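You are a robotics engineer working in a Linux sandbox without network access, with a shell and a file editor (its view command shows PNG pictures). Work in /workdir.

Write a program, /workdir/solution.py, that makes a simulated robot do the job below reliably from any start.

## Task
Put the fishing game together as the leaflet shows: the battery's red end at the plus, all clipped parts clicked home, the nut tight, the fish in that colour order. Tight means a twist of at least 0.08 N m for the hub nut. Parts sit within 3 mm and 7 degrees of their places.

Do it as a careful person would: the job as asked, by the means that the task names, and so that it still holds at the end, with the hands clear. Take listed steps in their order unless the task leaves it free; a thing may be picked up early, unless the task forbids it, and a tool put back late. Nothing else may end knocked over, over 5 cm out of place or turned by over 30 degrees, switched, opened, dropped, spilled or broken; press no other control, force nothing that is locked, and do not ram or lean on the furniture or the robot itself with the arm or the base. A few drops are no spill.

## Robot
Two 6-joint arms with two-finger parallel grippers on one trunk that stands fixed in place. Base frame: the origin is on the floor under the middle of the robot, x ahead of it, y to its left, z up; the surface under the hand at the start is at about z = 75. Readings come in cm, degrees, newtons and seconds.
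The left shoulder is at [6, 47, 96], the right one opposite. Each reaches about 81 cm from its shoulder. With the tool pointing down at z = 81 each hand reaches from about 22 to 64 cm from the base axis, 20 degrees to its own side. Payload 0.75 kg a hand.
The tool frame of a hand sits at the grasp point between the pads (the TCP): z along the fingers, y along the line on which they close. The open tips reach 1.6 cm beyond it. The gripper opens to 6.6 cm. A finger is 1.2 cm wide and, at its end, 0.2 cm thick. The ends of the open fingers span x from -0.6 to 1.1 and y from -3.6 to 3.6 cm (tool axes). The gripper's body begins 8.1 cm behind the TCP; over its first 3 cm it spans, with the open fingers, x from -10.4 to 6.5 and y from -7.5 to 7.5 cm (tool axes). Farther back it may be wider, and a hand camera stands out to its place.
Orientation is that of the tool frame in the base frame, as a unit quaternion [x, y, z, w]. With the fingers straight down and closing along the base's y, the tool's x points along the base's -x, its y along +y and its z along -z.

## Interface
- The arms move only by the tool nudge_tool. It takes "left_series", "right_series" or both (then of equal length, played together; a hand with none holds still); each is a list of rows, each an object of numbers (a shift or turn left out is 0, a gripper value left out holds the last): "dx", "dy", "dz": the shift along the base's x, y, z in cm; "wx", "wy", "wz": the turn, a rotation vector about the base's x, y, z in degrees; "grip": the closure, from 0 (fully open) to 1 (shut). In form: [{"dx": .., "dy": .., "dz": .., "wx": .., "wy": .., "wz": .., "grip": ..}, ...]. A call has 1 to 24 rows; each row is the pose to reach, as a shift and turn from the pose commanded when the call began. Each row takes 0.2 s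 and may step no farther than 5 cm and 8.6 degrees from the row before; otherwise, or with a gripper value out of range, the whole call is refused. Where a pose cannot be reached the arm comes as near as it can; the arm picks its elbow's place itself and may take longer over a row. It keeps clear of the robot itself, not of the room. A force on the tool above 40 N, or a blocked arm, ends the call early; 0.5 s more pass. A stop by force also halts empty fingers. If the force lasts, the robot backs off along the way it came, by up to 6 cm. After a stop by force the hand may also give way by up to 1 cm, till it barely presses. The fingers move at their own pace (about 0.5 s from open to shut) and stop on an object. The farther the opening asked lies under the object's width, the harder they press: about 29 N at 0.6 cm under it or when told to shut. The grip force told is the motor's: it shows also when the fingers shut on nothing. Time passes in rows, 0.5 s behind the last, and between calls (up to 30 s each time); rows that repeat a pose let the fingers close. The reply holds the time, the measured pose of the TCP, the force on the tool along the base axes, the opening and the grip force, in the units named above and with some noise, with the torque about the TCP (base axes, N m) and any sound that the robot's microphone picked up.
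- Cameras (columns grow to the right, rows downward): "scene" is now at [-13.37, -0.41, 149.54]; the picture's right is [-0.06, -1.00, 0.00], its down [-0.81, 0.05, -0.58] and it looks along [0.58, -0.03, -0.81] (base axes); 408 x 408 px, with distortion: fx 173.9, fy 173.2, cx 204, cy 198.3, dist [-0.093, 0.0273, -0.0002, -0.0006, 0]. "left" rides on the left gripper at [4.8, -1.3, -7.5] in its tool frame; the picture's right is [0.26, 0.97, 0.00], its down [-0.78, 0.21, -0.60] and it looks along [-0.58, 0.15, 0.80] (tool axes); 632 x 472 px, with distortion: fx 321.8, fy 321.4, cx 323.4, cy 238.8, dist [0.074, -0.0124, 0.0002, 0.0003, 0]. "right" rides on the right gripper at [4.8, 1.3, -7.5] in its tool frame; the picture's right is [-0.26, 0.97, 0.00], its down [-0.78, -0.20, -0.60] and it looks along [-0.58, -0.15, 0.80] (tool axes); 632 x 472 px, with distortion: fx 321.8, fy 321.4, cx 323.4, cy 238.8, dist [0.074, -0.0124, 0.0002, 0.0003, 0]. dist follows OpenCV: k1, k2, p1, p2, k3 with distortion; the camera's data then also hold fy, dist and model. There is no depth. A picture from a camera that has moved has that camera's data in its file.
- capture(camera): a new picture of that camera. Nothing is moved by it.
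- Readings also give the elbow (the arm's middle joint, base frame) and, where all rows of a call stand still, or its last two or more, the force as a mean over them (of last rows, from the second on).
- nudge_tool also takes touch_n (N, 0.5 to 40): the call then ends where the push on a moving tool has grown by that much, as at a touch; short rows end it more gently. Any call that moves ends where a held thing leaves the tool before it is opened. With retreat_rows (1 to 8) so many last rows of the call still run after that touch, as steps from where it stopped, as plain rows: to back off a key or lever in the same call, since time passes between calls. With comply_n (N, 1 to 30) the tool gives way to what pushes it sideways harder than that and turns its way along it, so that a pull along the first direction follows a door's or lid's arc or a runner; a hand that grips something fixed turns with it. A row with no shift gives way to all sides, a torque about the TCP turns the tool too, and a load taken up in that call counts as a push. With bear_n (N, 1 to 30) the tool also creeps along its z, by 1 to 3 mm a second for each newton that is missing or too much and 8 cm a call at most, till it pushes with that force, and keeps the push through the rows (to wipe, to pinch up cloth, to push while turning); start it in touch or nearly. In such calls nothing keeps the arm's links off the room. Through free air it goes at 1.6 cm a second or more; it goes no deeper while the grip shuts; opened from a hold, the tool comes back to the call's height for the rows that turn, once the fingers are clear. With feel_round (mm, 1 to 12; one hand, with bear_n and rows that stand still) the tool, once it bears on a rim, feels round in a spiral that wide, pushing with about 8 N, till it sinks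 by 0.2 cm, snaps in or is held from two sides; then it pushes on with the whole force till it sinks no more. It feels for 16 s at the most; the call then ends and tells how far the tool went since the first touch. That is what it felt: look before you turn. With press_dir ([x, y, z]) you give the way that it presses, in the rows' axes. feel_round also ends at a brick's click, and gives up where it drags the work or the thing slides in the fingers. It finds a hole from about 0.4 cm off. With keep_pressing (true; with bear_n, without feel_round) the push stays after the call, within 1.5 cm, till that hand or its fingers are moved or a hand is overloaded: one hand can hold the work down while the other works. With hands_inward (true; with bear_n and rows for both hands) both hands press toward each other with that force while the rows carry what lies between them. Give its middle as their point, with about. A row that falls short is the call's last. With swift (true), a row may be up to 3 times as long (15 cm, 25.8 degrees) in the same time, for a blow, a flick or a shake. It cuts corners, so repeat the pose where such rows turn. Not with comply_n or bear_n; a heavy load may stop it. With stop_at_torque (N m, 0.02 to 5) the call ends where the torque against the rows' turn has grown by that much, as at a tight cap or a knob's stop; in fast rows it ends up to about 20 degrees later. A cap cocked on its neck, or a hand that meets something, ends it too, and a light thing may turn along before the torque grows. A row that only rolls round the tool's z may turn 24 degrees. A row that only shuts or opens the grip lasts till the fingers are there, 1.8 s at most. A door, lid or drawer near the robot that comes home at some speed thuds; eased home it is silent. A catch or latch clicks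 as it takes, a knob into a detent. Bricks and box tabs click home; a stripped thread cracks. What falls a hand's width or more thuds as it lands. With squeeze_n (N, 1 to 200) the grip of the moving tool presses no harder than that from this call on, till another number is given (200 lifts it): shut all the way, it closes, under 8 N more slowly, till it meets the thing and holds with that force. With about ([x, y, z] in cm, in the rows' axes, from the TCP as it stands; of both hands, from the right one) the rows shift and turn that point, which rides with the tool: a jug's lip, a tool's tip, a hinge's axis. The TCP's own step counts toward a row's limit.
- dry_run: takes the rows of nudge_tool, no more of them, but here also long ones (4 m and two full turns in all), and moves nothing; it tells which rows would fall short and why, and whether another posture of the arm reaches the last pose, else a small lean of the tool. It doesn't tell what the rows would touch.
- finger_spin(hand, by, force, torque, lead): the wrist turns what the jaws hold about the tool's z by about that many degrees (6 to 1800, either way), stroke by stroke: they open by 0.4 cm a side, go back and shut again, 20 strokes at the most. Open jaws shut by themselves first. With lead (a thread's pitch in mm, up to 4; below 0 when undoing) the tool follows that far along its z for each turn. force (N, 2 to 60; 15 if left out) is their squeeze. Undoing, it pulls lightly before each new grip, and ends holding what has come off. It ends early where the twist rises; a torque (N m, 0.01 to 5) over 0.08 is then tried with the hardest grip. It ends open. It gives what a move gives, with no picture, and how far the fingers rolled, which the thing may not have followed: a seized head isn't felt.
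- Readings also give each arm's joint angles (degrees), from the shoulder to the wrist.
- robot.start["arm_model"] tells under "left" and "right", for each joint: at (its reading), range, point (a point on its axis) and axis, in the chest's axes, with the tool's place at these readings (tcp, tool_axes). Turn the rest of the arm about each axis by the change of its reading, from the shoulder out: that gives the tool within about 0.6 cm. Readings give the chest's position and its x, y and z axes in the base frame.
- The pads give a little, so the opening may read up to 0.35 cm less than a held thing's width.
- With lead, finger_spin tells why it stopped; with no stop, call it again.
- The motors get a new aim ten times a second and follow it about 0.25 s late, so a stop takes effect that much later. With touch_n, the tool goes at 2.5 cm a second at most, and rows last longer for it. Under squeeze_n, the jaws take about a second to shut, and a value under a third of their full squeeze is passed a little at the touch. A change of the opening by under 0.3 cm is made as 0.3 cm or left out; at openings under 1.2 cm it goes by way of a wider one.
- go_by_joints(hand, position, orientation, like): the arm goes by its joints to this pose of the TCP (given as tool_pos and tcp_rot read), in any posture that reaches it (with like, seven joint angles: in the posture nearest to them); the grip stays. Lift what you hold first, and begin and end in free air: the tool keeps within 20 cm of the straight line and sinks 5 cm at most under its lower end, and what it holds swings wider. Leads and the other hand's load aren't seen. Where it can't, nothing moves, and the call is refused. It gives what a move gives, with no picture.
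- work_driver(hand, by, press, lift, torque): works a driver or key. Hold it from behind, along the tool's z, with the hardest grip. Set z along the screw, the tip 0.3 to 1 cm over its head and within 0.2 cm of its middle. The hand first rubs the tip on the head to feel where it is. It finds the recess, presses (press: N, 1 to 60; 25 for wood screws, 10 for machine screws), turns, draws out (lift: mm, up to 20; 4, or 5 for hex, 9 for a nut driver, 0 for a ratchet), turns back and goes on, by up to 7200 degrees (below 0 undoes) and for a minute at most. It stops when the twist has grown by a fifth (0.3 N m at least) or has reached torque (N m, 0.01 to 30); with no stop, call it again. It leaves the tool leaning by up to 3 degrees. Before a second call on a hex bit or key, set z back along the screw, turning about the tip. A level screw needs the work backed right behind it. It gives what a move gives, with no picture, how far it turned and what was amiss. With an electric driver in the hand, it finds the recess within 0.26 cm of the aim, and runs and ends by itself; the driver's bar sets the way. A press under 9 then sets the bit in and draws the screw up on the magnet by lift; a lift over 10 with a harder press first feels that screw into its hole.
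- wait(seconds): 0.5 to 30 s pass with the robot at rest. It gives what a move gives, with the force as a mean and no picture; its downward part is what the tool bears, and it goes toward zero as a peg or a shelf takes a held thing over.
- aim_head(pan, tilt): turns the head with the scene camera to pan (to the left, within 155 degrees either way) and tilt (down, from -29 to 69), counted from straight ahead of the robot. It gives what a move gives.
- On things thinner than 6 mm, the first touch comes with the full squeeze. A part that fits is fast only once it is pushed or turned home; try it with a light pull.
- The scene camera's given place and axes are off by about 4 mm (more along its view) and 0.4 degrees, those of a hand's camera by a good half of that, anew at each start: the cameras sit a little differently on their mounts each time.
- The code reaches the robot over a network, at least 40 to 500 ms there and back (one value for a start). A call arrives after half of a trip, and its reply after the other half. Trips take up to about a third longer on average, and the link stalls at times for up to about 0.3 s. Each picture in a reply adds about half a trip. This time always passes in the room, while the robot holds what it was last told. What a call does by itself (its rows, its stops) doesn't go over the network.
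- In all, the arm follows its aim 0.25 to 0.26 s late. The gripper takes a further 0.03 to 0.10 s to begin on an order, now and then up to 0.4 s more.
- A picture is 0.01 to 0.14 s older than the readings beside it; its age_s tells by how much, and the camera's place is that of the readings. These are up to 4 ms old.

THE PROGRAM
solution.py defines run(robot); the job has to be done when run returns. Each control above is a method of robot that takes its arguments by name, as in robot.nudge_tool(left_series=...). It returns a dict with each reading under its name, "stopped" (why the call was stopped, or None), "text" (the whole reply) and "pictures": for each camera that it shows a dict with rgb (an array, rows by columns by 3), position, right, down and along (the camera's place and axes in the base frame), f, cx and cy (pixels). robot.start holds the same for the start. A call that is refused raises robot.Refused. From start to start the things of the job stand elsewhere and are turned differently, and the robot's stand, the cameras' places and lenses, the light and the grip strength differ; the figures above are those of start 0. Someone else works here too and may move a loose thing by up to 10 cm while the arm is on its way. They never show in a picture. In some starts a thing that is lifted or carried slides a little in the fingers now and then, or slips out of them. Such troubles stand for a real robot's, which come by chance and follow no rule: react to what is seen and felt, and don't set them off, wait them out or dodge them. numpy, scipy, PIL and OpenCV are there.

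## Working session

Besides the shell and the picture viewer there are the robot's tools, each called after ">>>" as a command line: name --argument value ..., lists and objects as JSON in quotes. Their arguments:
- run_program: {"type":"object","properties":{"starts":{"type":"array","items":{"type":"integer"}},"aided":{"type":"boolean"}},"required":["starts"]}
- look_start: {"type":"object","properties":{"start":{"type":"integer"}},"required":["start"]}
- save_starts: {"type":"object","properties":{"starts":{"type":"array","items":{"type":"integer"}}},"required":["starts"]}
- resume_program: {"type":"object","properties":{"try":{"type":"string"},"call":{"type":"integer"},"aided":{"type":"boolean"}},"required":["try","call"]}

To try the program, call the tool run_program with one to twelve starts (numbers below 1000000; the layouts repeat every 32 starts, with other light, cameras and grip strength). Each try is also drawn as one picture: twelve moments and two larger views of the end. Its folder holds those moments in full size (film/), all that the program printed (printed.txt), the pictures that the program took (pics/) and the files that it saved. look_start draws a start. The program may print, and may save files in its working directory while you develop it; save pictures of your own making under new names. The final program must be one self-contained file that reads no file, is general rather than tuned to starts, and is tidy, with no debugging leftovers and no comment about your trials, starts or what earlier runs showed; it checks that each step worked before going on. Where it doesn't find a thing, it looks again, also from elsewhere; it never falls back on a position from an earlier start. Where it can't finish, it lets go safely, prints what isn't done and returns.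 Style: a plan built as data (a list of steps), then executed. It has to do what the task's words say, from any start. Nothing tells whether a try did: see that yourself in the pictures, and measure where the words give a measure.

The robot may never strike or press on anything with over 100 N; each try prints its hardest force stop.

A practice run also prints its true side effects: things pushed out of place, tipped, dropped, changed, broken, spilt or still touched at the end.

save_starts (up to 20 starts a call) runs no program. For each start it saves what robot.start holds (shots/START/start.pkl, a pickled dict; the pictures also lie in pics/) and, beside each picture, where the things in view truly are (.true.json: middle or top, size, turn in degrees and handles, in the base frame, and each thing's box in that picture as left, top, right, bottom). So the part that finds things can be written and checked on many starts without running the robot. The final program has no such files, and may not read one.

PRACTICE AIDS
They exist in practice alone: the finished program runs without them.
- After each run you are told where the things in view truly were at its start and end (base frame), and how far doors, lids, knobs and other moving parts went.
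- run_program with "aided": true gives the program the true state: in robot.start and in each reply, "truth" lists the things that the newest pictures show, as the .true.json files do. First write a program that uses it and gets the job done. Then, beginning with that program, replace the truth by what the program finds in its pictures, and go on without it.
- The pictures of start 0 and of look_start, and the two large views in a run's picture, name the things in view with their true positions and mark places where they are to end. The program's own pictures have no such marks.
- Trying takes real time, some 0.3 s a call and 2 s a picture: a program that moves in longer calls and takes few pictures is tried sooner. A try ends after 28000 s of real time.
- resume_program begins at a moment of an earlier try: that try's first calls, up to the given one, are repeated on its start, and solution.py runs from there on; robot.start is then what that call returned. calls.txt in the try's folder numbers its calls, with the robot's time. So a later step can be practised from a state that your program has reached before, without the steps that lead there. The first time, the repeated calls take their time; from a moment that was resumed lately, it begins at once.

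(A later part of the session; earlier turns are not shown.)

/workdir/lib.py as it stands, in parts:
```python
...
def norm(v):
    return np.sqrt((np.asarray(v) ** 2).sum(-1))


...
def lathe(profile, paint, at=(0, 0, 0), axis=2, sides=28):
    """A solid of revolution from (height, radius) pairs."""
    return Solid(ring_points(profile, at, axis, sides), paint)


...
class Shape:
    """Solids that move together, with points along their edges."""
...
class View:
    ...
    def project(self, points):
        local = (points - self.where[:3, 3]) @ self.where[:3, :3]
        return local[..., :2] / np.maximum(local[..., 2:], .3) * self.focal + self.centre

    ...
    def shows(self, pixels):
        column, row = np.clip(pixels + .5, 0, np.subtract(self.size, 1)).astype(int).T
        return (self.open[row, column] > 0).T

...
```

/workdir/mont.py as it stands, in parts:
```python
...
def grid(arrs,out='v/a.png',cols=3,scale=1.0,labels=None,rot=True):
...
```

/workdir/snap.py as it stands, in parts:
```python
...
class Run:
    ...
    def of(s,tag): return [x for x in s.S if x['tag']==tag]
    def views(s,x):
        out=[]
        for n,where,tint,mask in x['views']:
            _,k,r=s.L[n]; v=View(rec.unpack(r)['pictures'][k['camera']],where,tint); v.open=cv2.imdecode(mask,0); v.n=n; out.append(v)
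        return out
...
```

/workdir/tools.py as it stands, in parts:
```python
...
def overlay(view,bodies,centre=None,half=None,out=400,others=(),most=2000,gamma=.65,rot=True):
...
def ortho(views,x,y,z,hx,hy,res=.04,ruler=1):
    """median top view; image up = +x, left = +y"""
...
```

```bash
cd /workdir; python3 sm.py 033; grep -n "" runs/033_start7/log.txt | sed -n 30,125p | cut -c1-250
```

```text
033_start1 survey 386.7 END 1560.9 legs 22 yaw 0.5 nut [('2166', '-0.09'), ('2190', '0.15')] | The fishing game is put together.
033_start3 survey 204.4 END 1448.3 legs 22 yaw 0.6 nut [('2316', '-0.1'), ('2340', '0.1')] | The fishing game is put together.
     [64] the nut is not where it should be
033_start4 survey 219.4 END 1696.3 legs 23 yaw 0.7 nut [('2256', '0.25'), ('2280', '0.11')] | The fishing game is put together.
     rod: thumb
033_start7 survey 217.2 END 1707.6 legs 27 yaw 1.0 nut [('2160', '0.17'), ('2184', '0.18')] | The fishing game is put together.
     motor: thumb
     [55] STOP stopped in row 5 (left hand): the held thing left the tool; the commanded pose is now
     [56] the left arm stopped in row 5 (left hand): the held thing left the tool; the commanded pose is now the measured one
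     [74] the turntable does not go in
     turntable: 3 taps
     [82] the fingers do not get down round the turntable
     [104] the turntable does not go in
     turntable: 3 taps
     turntable: 3 taps
033_start10 survey 222.9 END 1224.3 legs 19 yaw 0.3 nut [('2178', '0.15'), ('2202', '0.17')] | The fishing game is put together.
033_start32 survey 241.1 END 1463.3 legs 22 yaw 0.1 nut [('2178', '0.17'), ('2202', '0.14')] | The fishing game is put together.
033_start37 survey 229.2 END 1372.0 legs 22 yaw -0.8 nut [('2160', '-0.09'), ('2184', '0.15')] | The fishing game is put together.
033_start50 survey 218.5 END 1212.7 legs 19 yaw -0.9 nut [('2166', '-0.15'), ('2190', '0.26')] | The fishing game is put together.
     [162] the yellow fish is not where it should be
30:  PRESS 13 [ 0.05 -0.12 -0.07] False [0.2, 1.0, 17.3]
31:  PRESS 21 [-0.   -0.16 -0.14] False [8.7, 7.2, 14.4]
32:  PRESS 28 [-0.1  -0.19 -0.14] False [3.6, 2.1, 19.7]
33:  refit motor 0.69 0.69 0.95 [-0.   -0.02  0.03] [-0.   -6.82  3.41] 1 #25 true [0.0, -6.8, 3.5] t0
34:  THUMB 13 [0.06 0.13 0.06] True [0.6, 1.9, 18.1]
35:===== cog 0 322.9 250.1
36:leg cog left cost 1.7 4.3 tilt 29 None
37:  refit cog 0.55 0.54 0.85 [ 0.11 -0.02  0.01] [-10.71  38.78   0.62] 0 #26 true [-10.8, 38.8, 0.6] t0
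38:  at part [ 0.   -0.04 -0.08] width 2.05
39:  in hand 0.41 0.45 [ 0.03  0.03 -0.04  1.06 -1.22  0.11] base 0.67 [0.27 0.38] [-0.59 -5.94  7.12] #27 true [-0.4, -5.5, 7.2] t1
40:  TAP [0. 0.] rim 0.9 (0.15 -0.04 0.90) (-0.06 0.02 0.22) [-5.8, 7.1, 4.2]
41:  PRESS 13 [ 0.06  0.1  -0.02] True [9.0, -11.7, 14.4]
42:===== housing 0 331.8 358.6
43:leg housing right cost 2.4 1.4 tilt 10 None
44:  refit housing 0.65 0.65 0.97 [-0.18 -0.04  0.01] [ -3.94 -29.     2.43] 1 #28 true [-3.5, -28.7, 2.4] t0
45:  at part [ 0.02 -0.16 -0.05] width 5.82
46:  in hand 0.71 0.71 [ 0.04  0.03 -0.05  0.42  0.34  0.18] base 0.63 [-0.01 -0.02] [ 0.02 -8.59  6.55] #29 true [0.3, -8.2, 6.5] t1
47:  TAP [0. 0.] rim 0.1 (0.11 -0.03 0.14) [-6.4, -4.5, 5.3]
48:  PRESS 13 [0.13 0.06 0.07] False [-5.1, -5.3, 16.8]
49:  PRESS 21 [ 0.12  0.04 -0.02] True [8.5, 5.4, 26.6]
50:===== turntable 0 390.5 363.9
51:leg turntable left cost 0.4 0.7 tilt 20 None
52:  refit turntable 0.83 0.83 0.97 [ 0.01 -0.07  0.02] [ 4.03 25.44  2.8 ] 0 #30 true [4.2, 25.8, 2.8] t0
53:  off part [-0.06  0.16 -0.26] [0.2, 0.4, 2.9]
54:  at part [-0.05  0.08 -0.18] width 3.11
55:  STOP stopped in row 5 (left hand): the held thing left the tool; the commanded pose is now the measured one []
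56:TROUBLE the left arm stopped in row 5 (left hand): the held thing left the tool; the commanded pose is now the measured one
57:  stock nut [-12.69  20.99   2.14] 1 0.75
58:  stock yellow fish [ 16.54 -31.05   1.18] 89 0.55
59:  stock yellow fish [  6.62 -30.17   3.06] 0 0.44
60:  missing []
61:===== turntable 1 395.0 424.9
62:leg turntable left cost 0.2 0.7 tilt 12 None
63:  refit turntable 0.8 0.8 0.96 [-0.    0.03  0.  ] [ 4.16 23.91  3.8 ] 0 #31 true [4.3, 24.3, 3.8] t8
64:  at part [0.05 0.   0.02] width 3.02
65:  in hand 0.7 0.71 [ 0.06  0.02 -0.    0.39  0.27 -0.13] base 0.4 [ 0.06 -0.  ] [ 0.04  3.86 10.61] #32 true [0.3, 4.2, 10.6] t0
66:  TAP [0. 0.] rim 4.05 (0.07 -0.01 3.75) [-4.7, 4.3, 0.8]
67:  PRESS 4 [ 0.12 -0.22  1.11] False [0.2, 1.9, 14.9]
68:  in hand 0.74 0.73 [ 0.02 -0.   -0.04  0.12  3.38 -0.16] base 0.5 [-0.08  0.03] [ 0.09  3.85 10.54] #33 true [0.3, 4.2, 10.6] t3
69:  TAP [0.   0.03] rim 4.05 (0.17 0.07 4.07) (-0.10 -0.04 3.45) [2.8, -1.5, 4.1]
70:  PRESS 4 [ 0.13 -0.1   0.68] False [7.2, -4.5, 11.6]
71:  in hand 0.7 0.7 [ 0.01 -0.   -0.01 -0.    1.35 -0.04] base 0.28 [0.01 0.01] [-0.1   3.91 10.62] #34 true [0.0, 4.3, 10.6] t1
72:  TAP [0.   0.03] rim 4.05 (-0.01 -0.00 3.64) [-2.1, 1.3, 0.9]
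73:  PRESS 4 [ 0.18 -0.17  0.66] False [-0.6, 1.0, 11.0]
74:TROUBLE the turntable does not go in
75:  in hand 0.75 0.75 [ 0.01  0.   -0.    0.01  1.7  -0.01] base 0.25 [ 0.04 -0.01] [ 2.19 23.03  5.31] #35 true [2.3, 23.4, 5.3] t2
76:  refit turntable 0.23 0.23 0.83 [-0.3   0.02  0.02] [ 1.72 22.84  2.82] 3 #36 true [2.2, 23.2, 3.7] t6
77:===== turntable 2 395.0 488.2
78:leg turntable left cost 0.4 0.7 tilt 19 None
79:  refit turntable 0.22 0.22 0.75 [0.23 0.07 0.06] [ 1.95 22.91  2.88] 2 #37 true [2.2, 23.2, 3.7] t6
80:  off part [-0.27  0.2  -0.67] [-3.4, 1.5, 7.2]
81:  off part [-0.16  0.14 -0.65] [-8.0, 3.7, 8.5]
82:TROUBLE the fingers do not get down round the turntable
83:  stock nut [-12.69  20.99   2.14] 1 0.75
84:  stock yellow fish [ 16.54 -31.05   1.18] 89 0.55
85:  stock yellow fish [  6.62 -30.17   3.06] 0 0.44
86:  missing ['turntable']
87:  stock nut [-12.69  20.99   2.14] 1 0.75
88:  stock yellow fish [ 16.54 -31.05   1.18] 89 0.55
89:  stock yellow fish [  6.62 -30.17   3.06] 0 0.44
90:  missing []
91:===== turntable 3 580.3 631.1
92:leg turntable left cost 0.7 0.7 tilt 23 None
93:  refit turntable 0.8 0.8 0.97 [-0.05 -0.    0.01] [ 2.01 22.83  3.66] 0 #38 true [2.2, 23.2, 3.7] t6
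94:  at part [-0.17 -0.04 -0.09] width 3.06
95:  in hand 0.75 0.75 [-0.07  0.02  0.02 -0.13 -0.13  0.14] base 0.52 [0.07 0.05] [-0.13  3.84 10.93] #39 true [0.1, 4.3, 10.9] t0
96:  TAP [0. 0.] rim 4.05 (-0.07 -0.01 3.56) [-6.3, 7.6, 0.0]
97:  PRESS 4 [ 0.06 -0.01  0.64] False [5.7, -7.8, 12.3]
98:  in hand 0.76 0.76 [ 0.    0.   -0.01 -0.61  1.28  0.69] base 0.55 [0.01 0.04] [-0.08  3.79 10.58] #40 true [0.2, 4.3, 10.6] t1
99:  TAP [0.03 0.  ] rim 4.05 (-0.05 -0.01 3.35) [-13.5, 14.8, -0.7]
100:  PRESS 4 [ 0.07 -0.05  0.67] False [2.0, -3.0, 13.1]
101:  in hand 0.75 0.75 [ 0.   -0.   -0.01 -0.36  1.2   0.54] base 0.44 [ 0.04 -0.03] [-0.11  3.85 10.56] #41 true [0.2, 4.3, 10.6] t1
102:  TAP [ 0.03 -0.02] rim 4.05 (0.04 -0.02 3.52) [-8.4, 9.4, -0.1]
103:  PRESS 4 [ 0.14 -0.19  1.12] False [-11.1, 12.6, 14.5]
104:TROUBLE the turntable does not go in
105:  in hand 0.66 0.66 [ 0.01 -0.01 -0.03  0.4   2.49  1.26] base 0.03 [-0.1  -0.15] [ 3.13 22.97  5.5 ] #42 true [3.3, 23.4, 5.5] t2
106:  refit turntable 0.18 0.2 0.8 [-0.19  0.21  0.  ] [ 2.82 23.09  2.8 ] 6 #43 true [3.2, 23.5, 3.7] t7
107:  stock nut [-12.69  20.99   2.14] 1 0.75
108:  stock yellow fish [ 16.54 -31.05   1.18] 89 0.55
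109:  stock yellow fish [  6.62 -30.17   3.06] 0 0.44
110:  missing []
111:===== turntable 4 580.3 712.3
112:leg turntable left cost 0.7 0.7 tilt 23 None
113:  refit turntable 0.79 0.79 0.94 [-0.02 -0.02  0.02] [ 2.99 23.02  3.71] 0 #44 true [3.2, 23.5, 3.7] t7
114:  at part [-0.06  0.09 -0.04] width 3.06
115:  in hand 0.74 0.74 [ 0.02  0.03  0.03  0.05 -0.09 -0.02] base 0.58 [-0.04 -0.02] [-0.15  3.63 10.74] #45 true [0.1, 4.1, 10.8] t0
116:  TAP [0. 0.] rim 4.05 (-0.04 0.06 3.60) [-6.8, 6.9, 1.1]
117:  PRESS 4 [ 0.14 -0.07  0.62] False [-9.1, 8.5, 10.4]
118:  in hand 0.71 0.71 [-0.   -0.   -0.03  0.46 -1.5   2.1 ] base 0.56 [ 0.08 -0.05] [-0.11  4.01 10.44] #46 true [0.2, 4.5, 10.5] t2
119:  TAP [ 0.   -0.02] rim 4.05 (0.02 0.09 3.66) [-2.5, 2.9, 2.4]
120:  PRESS 4 [0.03 0.01 0.64] False [1.6, -4.5, 15.1]
121:  in hand 0.7 0.7 [-0.   -0.   -0.    0.26 -0.59  0.25] base 0.46 [-0.    0.07] [-0.15  3.81 10.46] #47 true [0.2, 4.3, 10.5] t1
122:  TAP [-0.02 -0.02] rim 4.05 (0.08 -0.04 3.78) [-3.8, 4.8, 1.5]
123:  PRESS 4 [ 0.02 -0.19  0.01] False [0.7, -0.4, 8.0]
124:  refit turntable 0.76 0.76 0.94 [-0.06 -0.15 -0.01] [-0.06  3.65  4.94] 1 #48 true [0.3, 4.1, 5.0] t0
125:===== nut 0 580.3 765.0
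```

```bash
cd /workdir; cat calls.py; cat > t37.py <<'EOF'
from snap import *
R=Run(sys.argv[1]); t0,t1=float(sys.argv[2]),float(sys.argv[3]); names=sys.argv[4:]
for n,(c,k,r) in enumerate(R.L):
    if t0<r.get('time',0)<t1:
        T=r.get('truth') or []; b=[t for t in T if t['name']=='game base']
        print(n,c[:6],r['time'],r.get('left_force'),r.get('heard',''),[(t['centre'],t['tilt'],t['yaw'],t.get('foot_top_z')) for t in T if t['name'] in names])
EOF
python3 t37.py 033_start7 428 475 "pond turntable" "game base" | cut -c1-230
```

```text
"""calls.py RUN t0 t1 [arm] : short list of the calls between two times"""
import sys,rec,numpy as np
np.set_printoptions(precision=2,suppress=True,linewidth=200)
L=rec.load(sys.argv[1]); a,b=map(float,sys.argv[2:4]); t=0
for i,(n,k,r) in enumerate(L):
    t=r.get('time',t)
    if a<=t<=b:
        h='left' if 'left_series' in k or k.get('hand')=='left' or k.get('camera')=='left' else 'right'
        rows=k.get(h+'_series',[]); last=rows[-1] if rows else {}
        print(i,n[:5],h[0],t,len(rows),np.array([last.get(x,0) for x in('dx','dy','dz')]),round(last.get('grip',-1),2),{x:y for x,y in k.items() if 'series' not in x and x not in('like','position','orientation','hand','camera')} or '',r.get(h+'_tool_pos',''),r.get(h+'_force',''),r.get(h+'_width',''),r.get(h+'_grasp_force',''),r.get('heard',''),r.get('stopped') or '')
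233 nudge_ 429.4 [13.1, -6.1, -2.7]  [([55.6, 24.3, 78.8], 8, -89.0, [76.2, 81.4])]
235 nudge_ 430.8 [-4.4, 1.0, 1.4]  [([55.6, 24.3, 78.8], 8, -89.0, [76.2, 81.4])]
236 nudge_ 433.1 [-7.1, 1.9, 1.3]  [([55.6, 24.3, 78.8], 8, -89.0, [76.2, 81.4])]
237 nudge_ 433.9 [-5.5, 1.2, 0.1]  [([55.5, 24.3, 78.8], 8, -89.0, [76.2, 81.5])]
238 nudge_ 434.7 [-4.9, 1.1, -0.7]  [([55.5, 24.3, 78.8], 8, -89.0, [76.2, 81.5])]
239 nudge_ 435.9 [-1.3, 0.6, -6.4]  [([55.5, 24.4, 81.1], 8, -89.0, [78.4, 83.8])]
240 nudge_ 438.8 [-2.4, 2.1, 0.5]  [([51.6, 4.2, 85.7], 0, -90.0, [84.3, 87.1])]
242 nudge_ 440.0 [14.9, -12.2, -1.3]  [([51.6, 4.2, 85.1], 0, -90.0, [83.7, 86.5])]
243 nudge_ 441.0 [-4.4, 4.8, 0.4]  [([51.4, 4.3, 84.4], 1, -90.0, [82.8, 85.9])]
244 nudge_ 441.8 [-10.2, 7.8, 0.2]  [([51.4, 4.2, 84.2], 1, -90.0, [82.7, 85.7])]
245 nudge_ 443.0 [-4.7, 4.3, 0.8]  [([51.6, 4.1, 83.7], 0, -90.0, [82.3, 85.2])]
246 nudge_ 447.0 [0.2, 1.9, 14.9]  [([51.6, 4.0, 81.2], 5, -90.0, [78.9, 83.4])]
247 nudge_ 447.8 [-3.2, 3.7, -3.2]  [([51.6, 4.0, 81.2], 4, -90.0, [79.0, 83.3])]
248 nudge_ 449.4 [0.6, 0.8, -6.6]  [([51.6, 4.2, 85.6], 3, -89.0, [83.6, 87.5])]
250 nudge_ 450.7 [14.2, -12.4, -1.5]  [([51.5, 4.1, 85.1], 0, -90.0, [83.7, 86.5])]
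251 nudge_ 451.7 [-12.8, 9.7, 0.2]  [([51.4, 4.3, 84.6], 1, -90.0, [83.1, 86.1])]
252 nudge_ 452.7 [-8.4, 6.5, 0.0]  [([51.5, 4.2, 84.4], 1, -90.0, [82.9, 85.8])]
253 nudge_ 454.1 [3.4, -2.0, 2.3]  [([51.6, 4.1, 84.0], 0, -90.0, [82.6, 85.5])]
254 nudge_ 454.9 [2.8, -1.5, 4.1]  [([51.4, 4.2, 83.4], 1, -90.0, [81.9, 85.0])]
255 nudge_ 458.7 [7.2, -4.5, 11.6]  [([51.6, 4.1, 80.7], 1, -90.0, [79.1, 82.2])]
256 nudge_ 459.5 [-1.1, 0.0, -3.8]  [([51.5, 4.2, 80.7], 1, -90.0, [79.1, 82.2])]
257 nudge_ 461.3 [-0.5, 0.7, -5.2]  [([51.3, 4.3, 85.6], 1, -90.0, [84.1, 87.2])]
259 nudge_ 462.6 [12.2, -11.9, -1.4]  [([51.5, 4.2, 85.4], 0, -90.0, [84.0, 86.8])]
260 nudge_ 464.0 [-0.5, 0.5, 1.2]  [([51.6, 4.2, 84.9], 1, -90.0, [83.5, 86.4])]
261 nudge_ 465.2 [-6.3, 4.2, 1.8]  [([51.4, 4.3, 84.3], 0, -90.0, [82.8, 85.8])]
262 nudge_ 466.6 [-2.1, 1.3, 0.9]  [([51.5, 4.2, 83.6], 0, -90.0, [82.1, 85.1])]
263 nudge_ 470.6 [-0.6, 1.0, 11.0]  [([51.6, 4.1, 80.6], 1, -90.0, [79.0, 82.2])]
264 nudge_ 471.6 [5.3, -3.9, -0.9]  [([51.6, 4.1, 80.6], 1, -90.0, [79.1, 82.2])]
265 nudge_ 473.4 [-1.4, 0.9, -6.2]  [([51.4, 4.4, 85.4], 2, -90.0, [83.7, 87.1])]
266 nudge_ 474.1 [-8.7, 6.5, -2.3]  [([51.3, 4.4, 85.5], 2, -90.0, [83.7, 87.3])]
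```

```bash
cd /workdir; cat > t38.py <<'EOF'
from snap import *
R=Run('032_start18'); x=[x for x in R.of('sight') if len(x['views'])>20][-1]; V=R.views(x); print(len(V))
im=ortho(V,-1,0,1.4,19,46,.06,2); cv2.imwrite('v/o1.png',im[...,::-1])
P=np.array([4,25.5,2.]); W=sorted([v for v in V if v.shows(v.project(P[None]))[0]],key=lambda v:norm(v.where[:3,3]-P))[:4]
grid([overlay(v,[(Shape([lathe([(1.4,.38),(3,.38)],WOOD,(4,25.5,0))]),np.eye(4))],P,4,380) for v in W],'v/o2.png',4)
EOF
python3 t38.py
```

```text
30
```

View /workdir/v/o1.png

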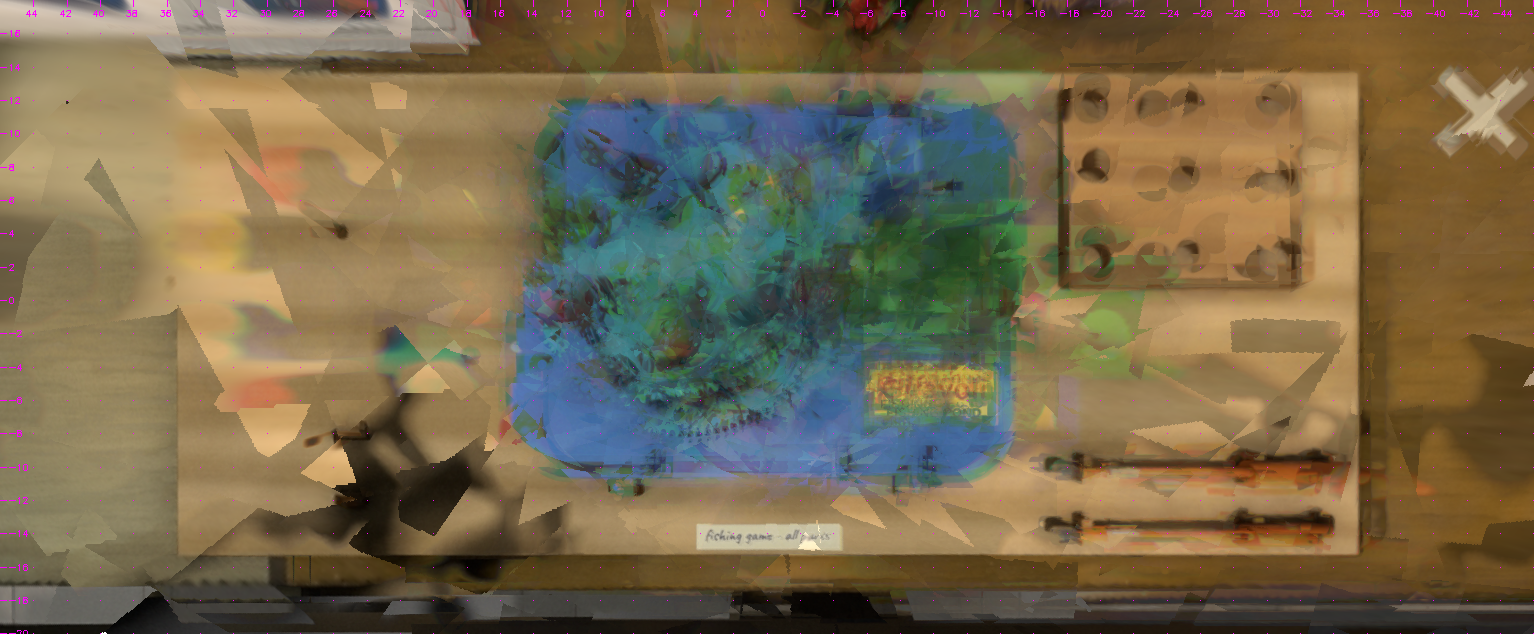

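View /workdir/v/o2.png

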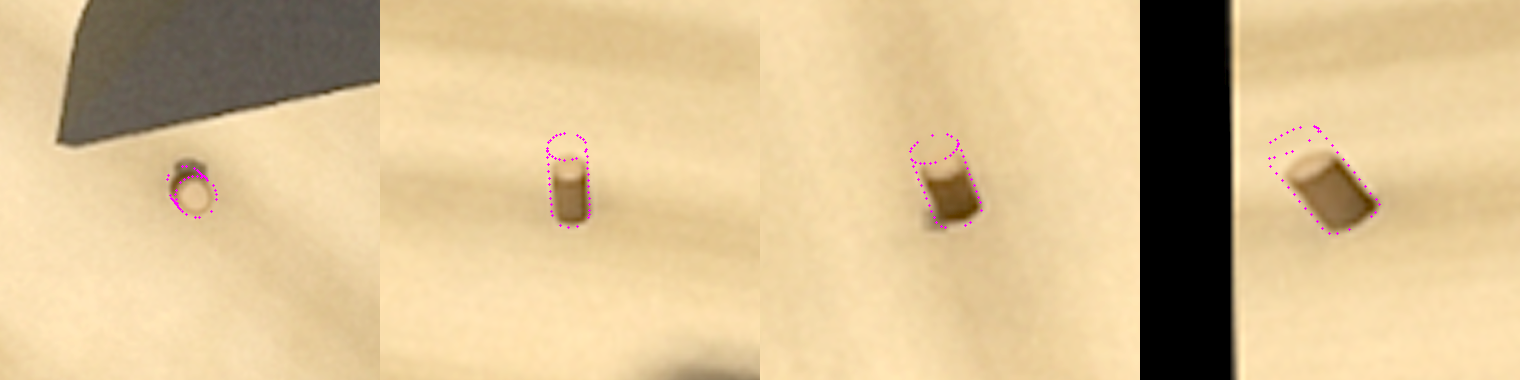

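```bash
cd /workdir; grep -n "" runs/033_start3/log.txt | sed -n 58,100p | cut -c1-220; for s in 4 37 1 50; do echo; grep "turned" runs/033_start$s/log.txt | tail -4 | cut -c1-200; done; echo; sed -n 158,166p runs/033_start50/log.txt | cut -c1-200;  echo; sed -n 1,14p runs/033_start1/log.txt | cut -c1-700; grep -B8 -A3 THUMB runs/033_start4/log.txt | cut -c1-200
```

```text
58:  TAP [0. 0.] rim 4.05 (0.17 0.03 3.98) (-0.08 0.00 3.09) [-2.4, 1.9, 1.6]
59:  PRESS 4 [-0.01  0.04 -0.  ] False [3.7, -1.3, 5.2]
60:  refit turntable 0.8 0.8 0.94 [ 0.03  0.02 -0.  ] [0.03 3.82 4.95] 1 #28 true [0.0, 3.8, 5.0] t0
61:===== nut 0 444.7 476.1
62:leg nut right cost 0.5 0.7 tilt 20 None
63:  refit nut 0.01 0.01 0.0 [-0.09  0.03 -0.  ] [-13.88  15.81   2.13] 0 #29 true [-7.7, 18.2, 2.1] t0
64:TROUBLE the nut is not where it should be
65:closer nut [-5.8 18.9  2.1] 0.54 3 [('nut', [-5.8, 18.9, 2.1], 0.67)]
66:  stock nut [-5.83 18.93  2.13] 1 0.67
67:  missing []
68:===== nut 1 495.0 516.0
69:leg nut left cost 0.4 5.7 tilt 20 (array([-8. , 10. ,  4.1]), array([0., 0., 1.]))
70:  refit nut 0.88 0.88 0.9 [ 0.01 -0.01  0.01] [-5.83 18.92  2.14] 1 #33 true [-5.9, 18.9, 2.1] t0
71:  at part [ 0.21 -0.01  0.08] width 2.46
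72:  in hand 0.7 0.69 [ 0.07 -0.01 -0.04 -0.39 -0.83 -0.03] base 0.78 [0.03 0.08] [-7.98  9.96  6.42] #34 true [-8.0, 10.0, 6.4] t1
73:  refit nut 0.78 0.78 0.93 [-0.02 -0.06  0.02] [-8.03  9.9   4.12] 1 #35 true [-8.0, 10.0, 4.1] t0
74:leg nut right cost 0.5 1.1 tilt 19 None
75:  refit nut 0.8 0.8 0.93 [-0.02  0.02  0.02] [-8.05  9.93  4.14] 0 #36 true [-8.0, 10.0, 4.1] t0
76:  off part [-0.22 -0.04 -0.35] [0.2, -0.4, 3.2]
77:  at part [-0.02 -0.   -0.31] width 2.49
78:  in hand 0.61 0.63 [ 0.01  0.   -0.11  0.15  1.    0.21] base 0.59 [-0.06 -0.06] [ 0.27  3.73 10.42] #37 true [0.2, 3.7, 10.5] t2
79:  TAP [0. 0.] rim 0.6 (-0.05 -0.02 0.00) [-10.2, -11.6, 0.7]
80:  PRESS 4 [ 0.01 -0.08 -0.09] False [9.2, 6.8, -0.8]
81:  refit nut 0.82 0.82 0.89 [-0.   -0.09  0.11] [-0.    3.71  7.81] 0 #38 true [-0.1, 3.8, 7.7] t0
82:===== nut 0 590.4 557.8
83:  stroke right 114 tilt 35
84:[np.float64(0.05), np.float64(0.09)] friction 0.07175018933378935
85:  grip [-0.08 -0.07 -0.25] 2.53 14.2[np.float64(0.13), np.float64(0.1)]  turned 114 [-0.17  0.05 -0.22] 2.53 twist 0.04 0 [-10.0, -11.8, 6.5] 614.1 
86:  grip [-0.03  0.    0.08] 2.53 14.4[np.float64(0.04), np.float64(0.06)]  turned 228 [-0.09  0.04  0.14] 2.51 twist -0.02 0 [-9.6, -10.6, 3.3] 633.5 
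87:  grip [-0.1  -0.06 -0.31] 2.44 16.0[np.float64(0.08), np.float64(0.05)]  turned 342 [-0.21  0.07 -0.3 ] 2.44 twist -0.01 0 [-6.9, -9.2, 5.1] 652.9 
88:  grip [-0.03 -0.02 -0.22] 2.46 14.2[np.float64(0.08), np.float64(0.08)]  turned 456 [-0.17  0.04 -0.15] 2.46 twist 0.01 0 [-9.5, -10.5, 5.2] 674.6 
89:  grip [-0.02 -0.05 -0.09] 2.51 13.8[np.float64(0.02), np.float64(0.03)]  turned 570 [-0.12  0.08 -0.07] 2.51 twist -0.05 0 [-9.0, -12.3, 0.1] 694.3 
90:  grip [-0.03  0.03  0.21] 2.53 14.3[np.float64(0.02), np.float64(0.01)]  turned 684 [-0.07  0.07  0.2 ] 2.53 twist -0.06 0 [-8.4, -11.7, -0.6] 713.5 
91:  grip [-0.02  0.04 -0.07] 2.51 14.2[np.float64(0.11), np.float64(0.09)]  turned 798 [-0.08  0.04 -0.04] 2.51 twist 0.03 0 [-4.0, -6.4, 1.9] 734.1 
92:  grip [-0.03 -0.01 -0.25] 2.44 16.4[np.float64(-0.1), np.float64(-0.03)]  turned 912 [-0.17  0.08 -0.2 ] 2.44 twist -0.13 0 [-10.4, -11.7, 1.1] 756.3 
93:  grip [-0.05  0.13 -0.12] 2.46 14.8[np.float64(0.0), np.float64(0.01)]  turned 1026 [-0.06 -0.03 -0.09] 2.46 twist -0.07 0 [-10.3, -11.7, 1.4] 776.5 
94:  grip [-0.03  0.07 -0.25] 2.49 14.6[np.float64(-0.02), np.float64(-0.0)]  turned 1140 [-0.12 -0.   -0.2 ] 2.49 twist -0.08 0 [-9.3, -12.7, 1.0] 798.4 
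95:  grip [-0.08 -0.06 -0.11] 2.51 13.8[np.float64(0.06), np.float64(0.07)]  turned 1254 [-0.14  0.07 -0.12] 2.53 twist -0.01 0 [-6.7, -9.1, 0.5] 816.9 
96:  grip [-0.07  0.04 -0.01] 2.53 14.6[np.float64(0.08), np.float64(0.06)]  turned 1368 [-0.11  0.04  0.02] 2.53 twist -0.0 0 [1.2, 0.3, 1.2] 839.2 
97:  grip [-0.02  0.03  0.09] 2.49 14.5[np.float64(-0.09), np.float64(-0.08)]  turned 1482 [-0.04  0.02  0.1 ] 2.46 twist -0.15 0 [-10.1, -12.8, 0.0] 858.1 
98:  grip [-0.08 -0.07 -0.31] 2.46 15.0[np.float64(0.03), np.float64(0.09)]  turned 1596 [-0.22  0.06 -0.28] 2.46 twist -0.01 0 [-9.1, -12.7, 2.3] 879.1 
99:  grip [-0.08 -0.02 -0.35] 2.51 13.2[np.float64(-0.05), np.float64(0.04)]  turned 1710 [-0.19  0.04 -0.3 ] 2.49 twist -0.07 0 [-8.2, -12.2, 1.5] 900.7 
100:  grip [-0.04 -0.03 -0.09] 2.53 15.1[np.float64(-0.02), np.float64(-0.03)]  turned 1824 [-0.12  0.06 -0.09] 2.53 twist -0.1 0 [-9.1, -12.4, 1.4] 919.7 

[np.float64(0.07), np.float64(0.03)]  turned 2190 [ 0.03 -0.07  0.02] 2.44 twist -0.01 1 [-1.2, 1.7, -1.6] 1005.9 
  grip [-0.02 -0.02 -0.04] 2.44 19.6[np.float64(0.11), np.float64(0.13)]  turned 2214 [-0.05 -0.08 -0.04] 2.48 twist 0.06 0 [-9.4, 7.0, 1.0] 1014.3 
  grip [-0.05 -0.07 -0.08] 2.48 13.9[np.float64(0.32), np.float64(0.3)]  turned 2256 [-0.1  -0.12 -0.09] 2.48 twist 0.25 1 [-12.7, 8.2, 0.0] 1024.9 
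  grip [ 0.1   0.03 -0.01] 2.44 19.8[np.float64(0.19), np.float64(0.15)]  turned 2280 [-0.03 -0.03  0.01] 2.44 twist 0.11 2 [10.5, -12.6, -1.5] 1043.7 

  grip [-0.    0.11  0.15] 2.45 15.2[np.float64(0.11), np.float64(0.14)]  turned 2094 [0.08 0.08 0.16] 2.45 twist 0.04 0 [-2.0, -0.5, 1.7] 743.2 
  grip [0.05 0.04 0.01] 2.45 14.9[np.float64(0.08), np.float64(0.15)]  turned 2136 [0.08 0.01 0.01] 2.45 twist 0.02 0 [-3.9, 2.5, 2.5] 755.7 
[np.float64(0.0), np.float64(0.0)]  turned 2160 [ 0.09 -0.   -0.02] 2.45 twist -0.09 1 [4.9, -4.3, -1.6] 766.6 
  grip [ 0.12 -0.02  0.02] 2.45 19.7[np.float64(0.27), np.float64(0.2)]  turned 2184 [-0.32  0.13 -0.01] 2.41 twist 0.15 2 [-4.2, 3.6, 0.1] 773.9 

  grip [ 0.05 -0.14  0.24] 2.43 16.1[np.float64(0.13), np.float64(0.09)]  turned 2094 [-0.   -0.08  0.27] 2.43 twist 0.03 0 [1.4, -0.4, 0.9] 920.7 
  grip [0.02 0.07 0.12] 2.46 15.8[np.float64(0.08), np.float64(0.14)]  turned 2136 [ 0.04 -0.01  0.13] 2.46 twist 0.02 0 [-3.3, 2.0, 3.1] 932.6 
[np.float64(-0.01), np.float64(-0.0)]  turned 2166 [-0.03 -0.04  0.22] 2.46 twist -0.09 1 [-1.2, 0.1, -2.8] 943.9 
  grip [-0.   -0.02  0.01] 2.49 18.8[np.float64(0.23), np.float64(0.24)]  turned 2190 [ 0.03 -0.15  0.01] 2.46 twist 0.15 2 [2.3, -4.1, -3.4] 966.2 

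  grip [-0.06  0.09  0.04] 2.48 14.3[np.float64(0.17), np.float64(0.17)]  turned 2094 [0.02 0.07 0.05] 2.48 twist 0.05 0 [-2.8, 3.2, 1.0] 735.1 
  grip [0.01 0.08 0.11] 2.48 14.0[np.float64(0.12), np.float64(0.11)]  turned 2136 [0.06 0.05 0.14] 2.48 twist -0.0 0 [-6.7, 5.5, 0.0] 744.4 
[np.float64(-0.02), np.float64(-0.03)]  turned 2166 [-0.04 -0.02  0.09] 2.44 twist -0.15 1 [0.2, -0.6, -0.7] 754.2 
  grip [-0.02  0.01 -0.04] 2.48 20.8[np.float64(0.38), np.float64(0.38)]  turned 2190 [ 0.05  0.5  -0.1 ] 2.41 twist 0.26 2 [4.9, -9.2, -4.7] 775.3 

  turntable 0.34 [0.03 3.83 4.9 ] 1.0
  TAP [0. 0.] rim 1.2 (0.06 -0.04 0.92) [-0.5, -0.2, 3.4]
  turntable 0.31 [0.07 3.85 4.88] -0.4
  refit yellow fish 0.2 0.2 0.28 [-0.02 -0.11  0.02] [-5.93  2.69  5.62] 0 #60 true [-6.0, 2.7, 5.6] t0
TROUBLE the yellow fish is not where it should be
closer yellow fish [-6.   2.7  5.6] 0.33 3 [('yellow fish', [-5.9, 2.6, 5.6], 0.33), ('yellow fish', [-5.9, 2.7, 5.6], 0.32)]
  stock yellow fish [-5.92  2.64  5.59] 2 0.33
  missing []
===== yellow fish 1 1082.8 1107.8

r 0.8; r 0.73; r 0.72; r 0.79; r 0.68; r 0.6; r 0.78; r 0.77; r 0.73; r 0.66; r 0.47; r 0.55; r 0.0; r 0.0; r 0.54; l 0.79; l 0.82; l 0.82; l 0.82; l 0.82; l 0.82; l 0.62; l 0.77; l 0.7; l 0.84; l 0.62; l 0.74; l 0.58; l 0.0; l 0.51; closer cog [-11.1  28.9   2. ] 0.59 3 [('nut', [-11.2, 25.0, 2.6], 0.19), ('nut', [-15.7, 27.1, 2.9], 0.18), ('cog', [-11.1, 28.9, 2.0], 0.59)]
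closer nut [-16.4  14.2   1.2] 0.51 3 [('nut', [-16.4, 14.3, 1.2], 0.25)]
closer motor [ -3.6 -19.    2.8] 0.47 3 [('motor', [-3.6, -19.0, 2.7], 0.6), ('yellow fish', [2.2, -19.1, 3.1], 0.39), ('nut', [2.1, -24.5, 4.3], 0.28)]
closer housing [ -3.8 -29.    2.5] 0.44 3 [('housing', [-3.8, -29.0, 2.5], 0.47)]
closer yellow fish [  6.6 -30.2   3.1] 0.4 3 [('yellow fish', [6.7, -30.2, 3.1], 0.35), ('yellow fish', [6.6, -30.2, 3.1], 0.38)]
closer nut [-13.7  -2.    2.9] 0.24 3 []
  stock cog [-11.11  28.88   2.03] 1 0.59
  stock motor [ -3.6  -19.02   2.7 ] 1 0.6
  stock yellow fish [  6.65 -30.2    3.1 ] 1 0.38
  missing ['nut']
closer nut [-16.4  14.2   1.2] 0.55 3 [('nut', [-16.4, 14.2, 1.1], 0.26), ('nut', [-16.4, 14.2, 1.1], 0.28)]
  stock cog [-11.11  28.88   2.03] 1 0.59
  stock motor [ -3.6  -19.02   2.7 ] 1 0.6
  stock yellow fish [  6.65 -30.2    3.1 ] 1 0.38
  refit rod 0.63 0.63 0.94 [ 0.08 -0.11 -0.02] [ -9.92 -25.09   2.53] 0 #72 true [-10.0, -25.0, 2.5] t0
  at part [ 0.03 -0.02 -0.09] width 1.07
  in hand 0.54 0.6 [ 0.    0.01 -0.1  -0.29  3.9   0.46] base 0.7 [ 0.04 -0.07] [-9.56 -0.96  6.08] #73 true [-9.6, -1.0, 6.4] t1
  TAP [0. 0.] rim 0.1 (-0.05 -0.05 0.02) [-5.8, -6.4, 7.1]
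  PRESS 13 [-0.01 -0.14 -0.02] False [3.0, 2.9, 6.7]
  PRESS 21 [-0.06 -0.25 -0.06] False [5.3, 7.5, 16.6]
  PRESS 28 [-0.08 -0.29 -0.09] False [3.5, 6.7, 22.2]
  refit rod 0.68 0.68 0.88 [ 0.01 -0.18  0.01] [-9.19 -1.23  4.61] 0 #74 true [-9.2, -1.2, 4.6] t0
  THUMB 13 [ 0.08  0.13 -0.1 ] True [-3.2, -2.7, 16.5]
  turntable 0.37 [-0.02  3.77  4.95] 0.7
  refit white fish 0.69 0.69 0.9 [-0.   -0.11  0.01] [-2.13  9.3   5.61] 0 #75 true [-2.1, 9.3, 5.6] t0
  refit red fish 0.6 0.6 0.92 [ 0.02 -0.18 -0.01] [5.18 6.69 5.59] 1 #76 true [5.2, 6.8, 5.6] t0
```

```bash
cd /workdir; grep "turned" runs/033_start3/log.txt | tail -9 | sed 's/np.float64//g' | cut -c1-200; cat nutlog.py; grep -n "nut" runs/033_start3/log.txt | tail -3 | cut -c1-200
```

```text
  grip [-0.03  0.08  0.13] 2.46 14.2[(0.07), (0.08)]  turned 2094 [-0.01  0.07  0.12] 2.46 twist 0.01 0 [10.7, 6.5, -5.2] 985.5 
  grip [0.01 0.1  0.14] 2.46 15.0[(0.03), (-0.01)]  turned 2136 [-0.08  0.06  0.14] 2.46 twist -0.06 0 [-2.4, -1.6, 1.9] 994.8 
  grip [-0.09  0.01  0.11] 2.46 15.0[(0.06), (0.03)]  turned 2166 [-0.02  0.06  0.11] 2.46 twist -0.03 0 [-8.4, -12.4, -0.8] 1004.6 
  grip [-0.02 -0.03 -0.07] 2.51 14.4[(0.17), (0.14)]  turned 2208 [-0.08  0.04 -0.07] 2.51 twist 0.08 0 [10.9, 6.9, -3.6] 1024.0 
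  grip [-0.08  0.01 -0.12] 2.51 16.0[(0.06), (0.07)]  turned 2250 [-0.11  0.04 -0.12] 2.49 twist -0.01 0 [-7.2, -7.6, 1.8] 1034.3 
  grip [ 0.03  0.   -0.02] 2.49 13.8[(0.17), (0.19)]  turned 2280 [-0.04  0.04  0.01] 2.51 twist 0.11 1 [-9.7, -13.0, 2.2] 1046.0 
  grip [ 0.01 -0.01  0.05] 2.44 19.0[(0.13), (0.17)]  turned 2304 [-0.04  0.11  0.14] 2.49 twist 0.07 0 [12.3, 6.9, -2.4] 1063.3 
[(-0.03), (-0.03)]  turned 2316 [ 0.07  0.16 -0.06] 2.49 twist -0.1 1 [-1.8, -1.4, -1.9] 1074.5 
  grip [-0.    0.1  -0.17] 2.46 19.2[(0.16), (0.18)]  turned 2340 [-0.1   0.04 -0.16] 2.44 twist 0.1 2 [10.1, 8.1, -1.5] 1081.3 
import rec,sys,numpy as np
from scipy.spatial.transform import Rotation as R
L=rec.load(sys.argv[1]); prev=None; out=[]
for i,(n,k,r) in enumerate(L):
    for h in('left','right'):
        rows=k.get(h+'_series')
        if not rows: continue
        T=[t for t in r.get('truth') or [] if t['name']=='hub nut']; M=R.from_quat(r[h+'_tcp_rot']).as_matrix(); yaw=np.degrees(np.arctan2(M[1,1],M[0,1]))
        if T and T[0]['centre'][2]>81.5 and 28>r[h+'_grasp_force']>5 and abs(rows[-1].get('wz',0))>5 and prev and r[h+'_width']<2.7 and r[h+'_width']>2.3:
            w=lambda a:(a+180)%360-180
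            tq=np.array(r[h+'_torque']); out.append(f"{i} {r['time']} cmd {rows[-1]['wz']:.0f} hand {w(yaw-prev[0]):.0f} nut {w(T[0]['yaw']-prev[1]):.0f} z {T[0]['centre'][2]} tz {tq@M[:,2]:.2f} Tz {tq[2]:.2f} J5 {r[h+'_joint angles'][6]} f {r[h+'_grasp_force']} {(r['stopped'] or '')[:30]} {r.get('heard','')}")
        if T: prev=yaw,T[0]['yaw']
print('\n'.join(out[-int(sys.argv[2]):]))
81:  refit nut 0.82 0.82 0.89 [-0.   -0.09  0.11] [-0.    3.71  7.81] 0 #38 true [-0.1, 3.8, 7.7] t0
82:===== nut 0 590.4 557.8
114:  refit nut 0.7 0.7 0.9 [ 0.06 -0.06  0.01] [0.06 3.74 7.11] 1 #39 true [0.0, 3.8, 7.1] t0
```

```bash
cd /workdir; for r in 033_start3 033_start4 033_start37 033_start1 033_start50 033_start32; do echo $r; python3 nutlog.py $r 7; done
```

```text
033_start3
502 1002.1 cmd -30 hand -30 nut -30 z 82.1 tz -0.08 Tz 0.21 J5 74.6 f 14.6  
513 1021.4 cmd -41 hand -41 nut -10 z 82.1 tz -0.15 Tz 0.24 J5 -32.5 f 14.7  
519 1031.7 cmd -42 hand -42 nut 0 z 82.1 tz -0.07 Tz 0.15 J5 48.4 f 15.8  
528 1043.4 cmd -31 hand -30 nut 0 z 82.1 tz -0.18 Tz 0.16 J5 73.7 f 15.1  
539 1060.8 cmd -24 hand -23 nut -1 z 82.1 tz -0.13 Tz 0.20 J5 -57.8 f 20.1  
547 1070.9 cmd -42 hand -12 nut 0 z 82.1 tz 0.05 Tz -0.10 J5 -41.8 f 14.7 stopped in row 3 (right hand): 
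553 1078.8 cmd -24 hand -24 nut 0 z 82.1 tz -0.11 Tz 0.18 J5 5.4 f 18.9  
033_start4
412 950.7 cmd -42 hand -42 nut -41 z 82.1 tz -0.09 Tz 0.11 J5 -35.2 f 15.0  
422 965.6 cmd -43 hand -43 nut -43 z 82.1 tz -0.07 Tz 0.12 J5 -78.7 f 14.4  
433 988.9 cmd -42 hand -42 nut -36 z 82.1 tz -0.12 Tz 0.16 J5 27.1 f 16.5  
442 1001.5 cmd -42 hand -14 nut -10 z 82.1 tz 0.24 Tz -0.25 J5 6.2 f 14.8 stopped in row 3 (left hand):  
448 1011.1 cmd -22 hand -22 nut -1 z 82.1 tz -0.12 Tz 0.20 J5 -26.8 f 20.5  
454 1021.8 cmd -42 hand -42 nut 0 z 82.1 tz -0.24 Tz 0.28 J5 -73.7 f 13.5  
464 1040.7 cmd -24 hand -24 nut 0 z 82.1 tz -0.23 Tz 0.31 J5 49.7 f 19.1  
033_start37
306 685.7 cmd -24 hand -24 nut -25 z 82.2 tz -0.11 Tz 0.11 J5 -156.0 f 14.3  
319 717.3 cmd -138 hand -138 nut -138 z 82.2 tz -0.06 Tz 0.06 J5 17.7 f 13.9  
327 728.4 cmd -42 hand -42 nut -42 z 82.1 tz -0.14 Tz 0.14 J5 -24.1 f 15.4  
335 740.6 cmd -42 hand -41 nut -41 z 82.1 tz -0.12 Tz 0.12 J5 -65.8 f 14.8  
344 753.0 cmd -42 hand -41 nut -42 z 82.1 tz -0.15 Tz 0.15 J5 -107.7 f 14.7  
350 762.9 cmd -42 hand -27 nut -24 z 82.1 tz 0.16 Tz -0.16 J5 -134.5 f 16.3 stopped in row 5 (left hand):  
356 771.3 cmd -22 hand -21 nut -1 z 82.1 tz -0.26 Tz 0.26 J5 -155.9 f 18.6  
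033_start1
401 860.4 cmd -24 hand -24 nut -23 z 82.2 tz -0.12 Tz 0.13 J5 -154.9 f 14.1  
414 894.1 cmd -138 hand -138 nut -137 z 82.1 tz -0.07 Tz 0.07 J5 19.4 f 16.0  
424 907.9 cmd -42 hand -42 nut -41 z 82.1 tz -0.11 Tz 0.11 J5 -22.6 f 16.2  
430 918.1 cmd -43 hand -42 nut -42 z 82.1 tz -0.11 Tz 0.11 J5 -64.6 f 16.3  
438 930.0 cmd -42 hand -42 nut -42 z 82.1 tz -0.13 Tz 0.13 J5 -106.7 f 15.1  
444 940.2 cmd -43 hand -32 nut -29 z 82.1 tz 0.24 Tz -0.24 J5 -138.3 f 16.1 stopped in row 6 (left hand):  
455 963.6 cmd -24 hand -23 nut -1 z 82.1 tz -0.30 Tz 0.30 J5 133.5 f 18.6  
033_start50
320 679.4 cmd -24 hand -24 nut -23 z 82.2 tz -0.19 Tz 0.19 J5 -155.2 f 15.5  
333 710.8 cmd -138 hand -138 nut -137 z 82.1 tz -0.13 Tz 0.13 J5 19.1 f 15.6  
342 722.3 cmd -43 hand -42 nut -41 z 82.1 tz -0.12 Tz 0.12 J5 -23.2 f 14.0  
350 732.8 cmd -43 hand -42 nut -41 z 82.1 tz -0.14 Tz 0.14 J5 -65.2 f 14.3  
356 742.1 cmd -42 hand -41 nut -41 z 82.1 tz -0.09 Tz 0.10 J5 -106.8 f 14.1  
362 751.0 cmd -43 hand -32 nut -28 z 82.1 tz 0.16 Tz -0.16 J5 -138.8 f 14.8 stopped in row 6 (left hand):  
374 773.0 cmd -25 hand -24 nut -1 z 82.1 tz -0.40 Tz 0.41 J5 133.7 f 17.6  
033_start32
373 872.4 cmd -24 hand -24 nut -24 z 82.2 tz -0.10 Tz 0.10 J5 157.3 f 15.2  
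386 908.1 cmd -138 hand -138 nut -138 z 82.1 tz -0.12 Tz 0.13 J5 -17.0 f 14.0  
396 924.1 cmd -42 hand -42 nut -41 z 82.1 tz -0.08 Tz 0.08 J5 25.4 f 15.4  
405 938.1 cmd -42 hand -42 nut -40 z 82.1 tz -0.10 Tz 0.10 J5 67.1 f 13.9  
414 953.5 cmd -42 hand -42 nut -41 z 82.2 tz -0.11 Tz 0.10 J5 109.1 f 15.3  
422 967.3 cmd -42 hand -41 nut -41 z 82.1 tz -0.30 Tz 0.30 J5 151.0 f 15.4  
435 995.2 cmd -25 hand -23 nut -1 z 82.1 tz -0.26 Tz 0.26 J5 -131.3 f 19.4  
```

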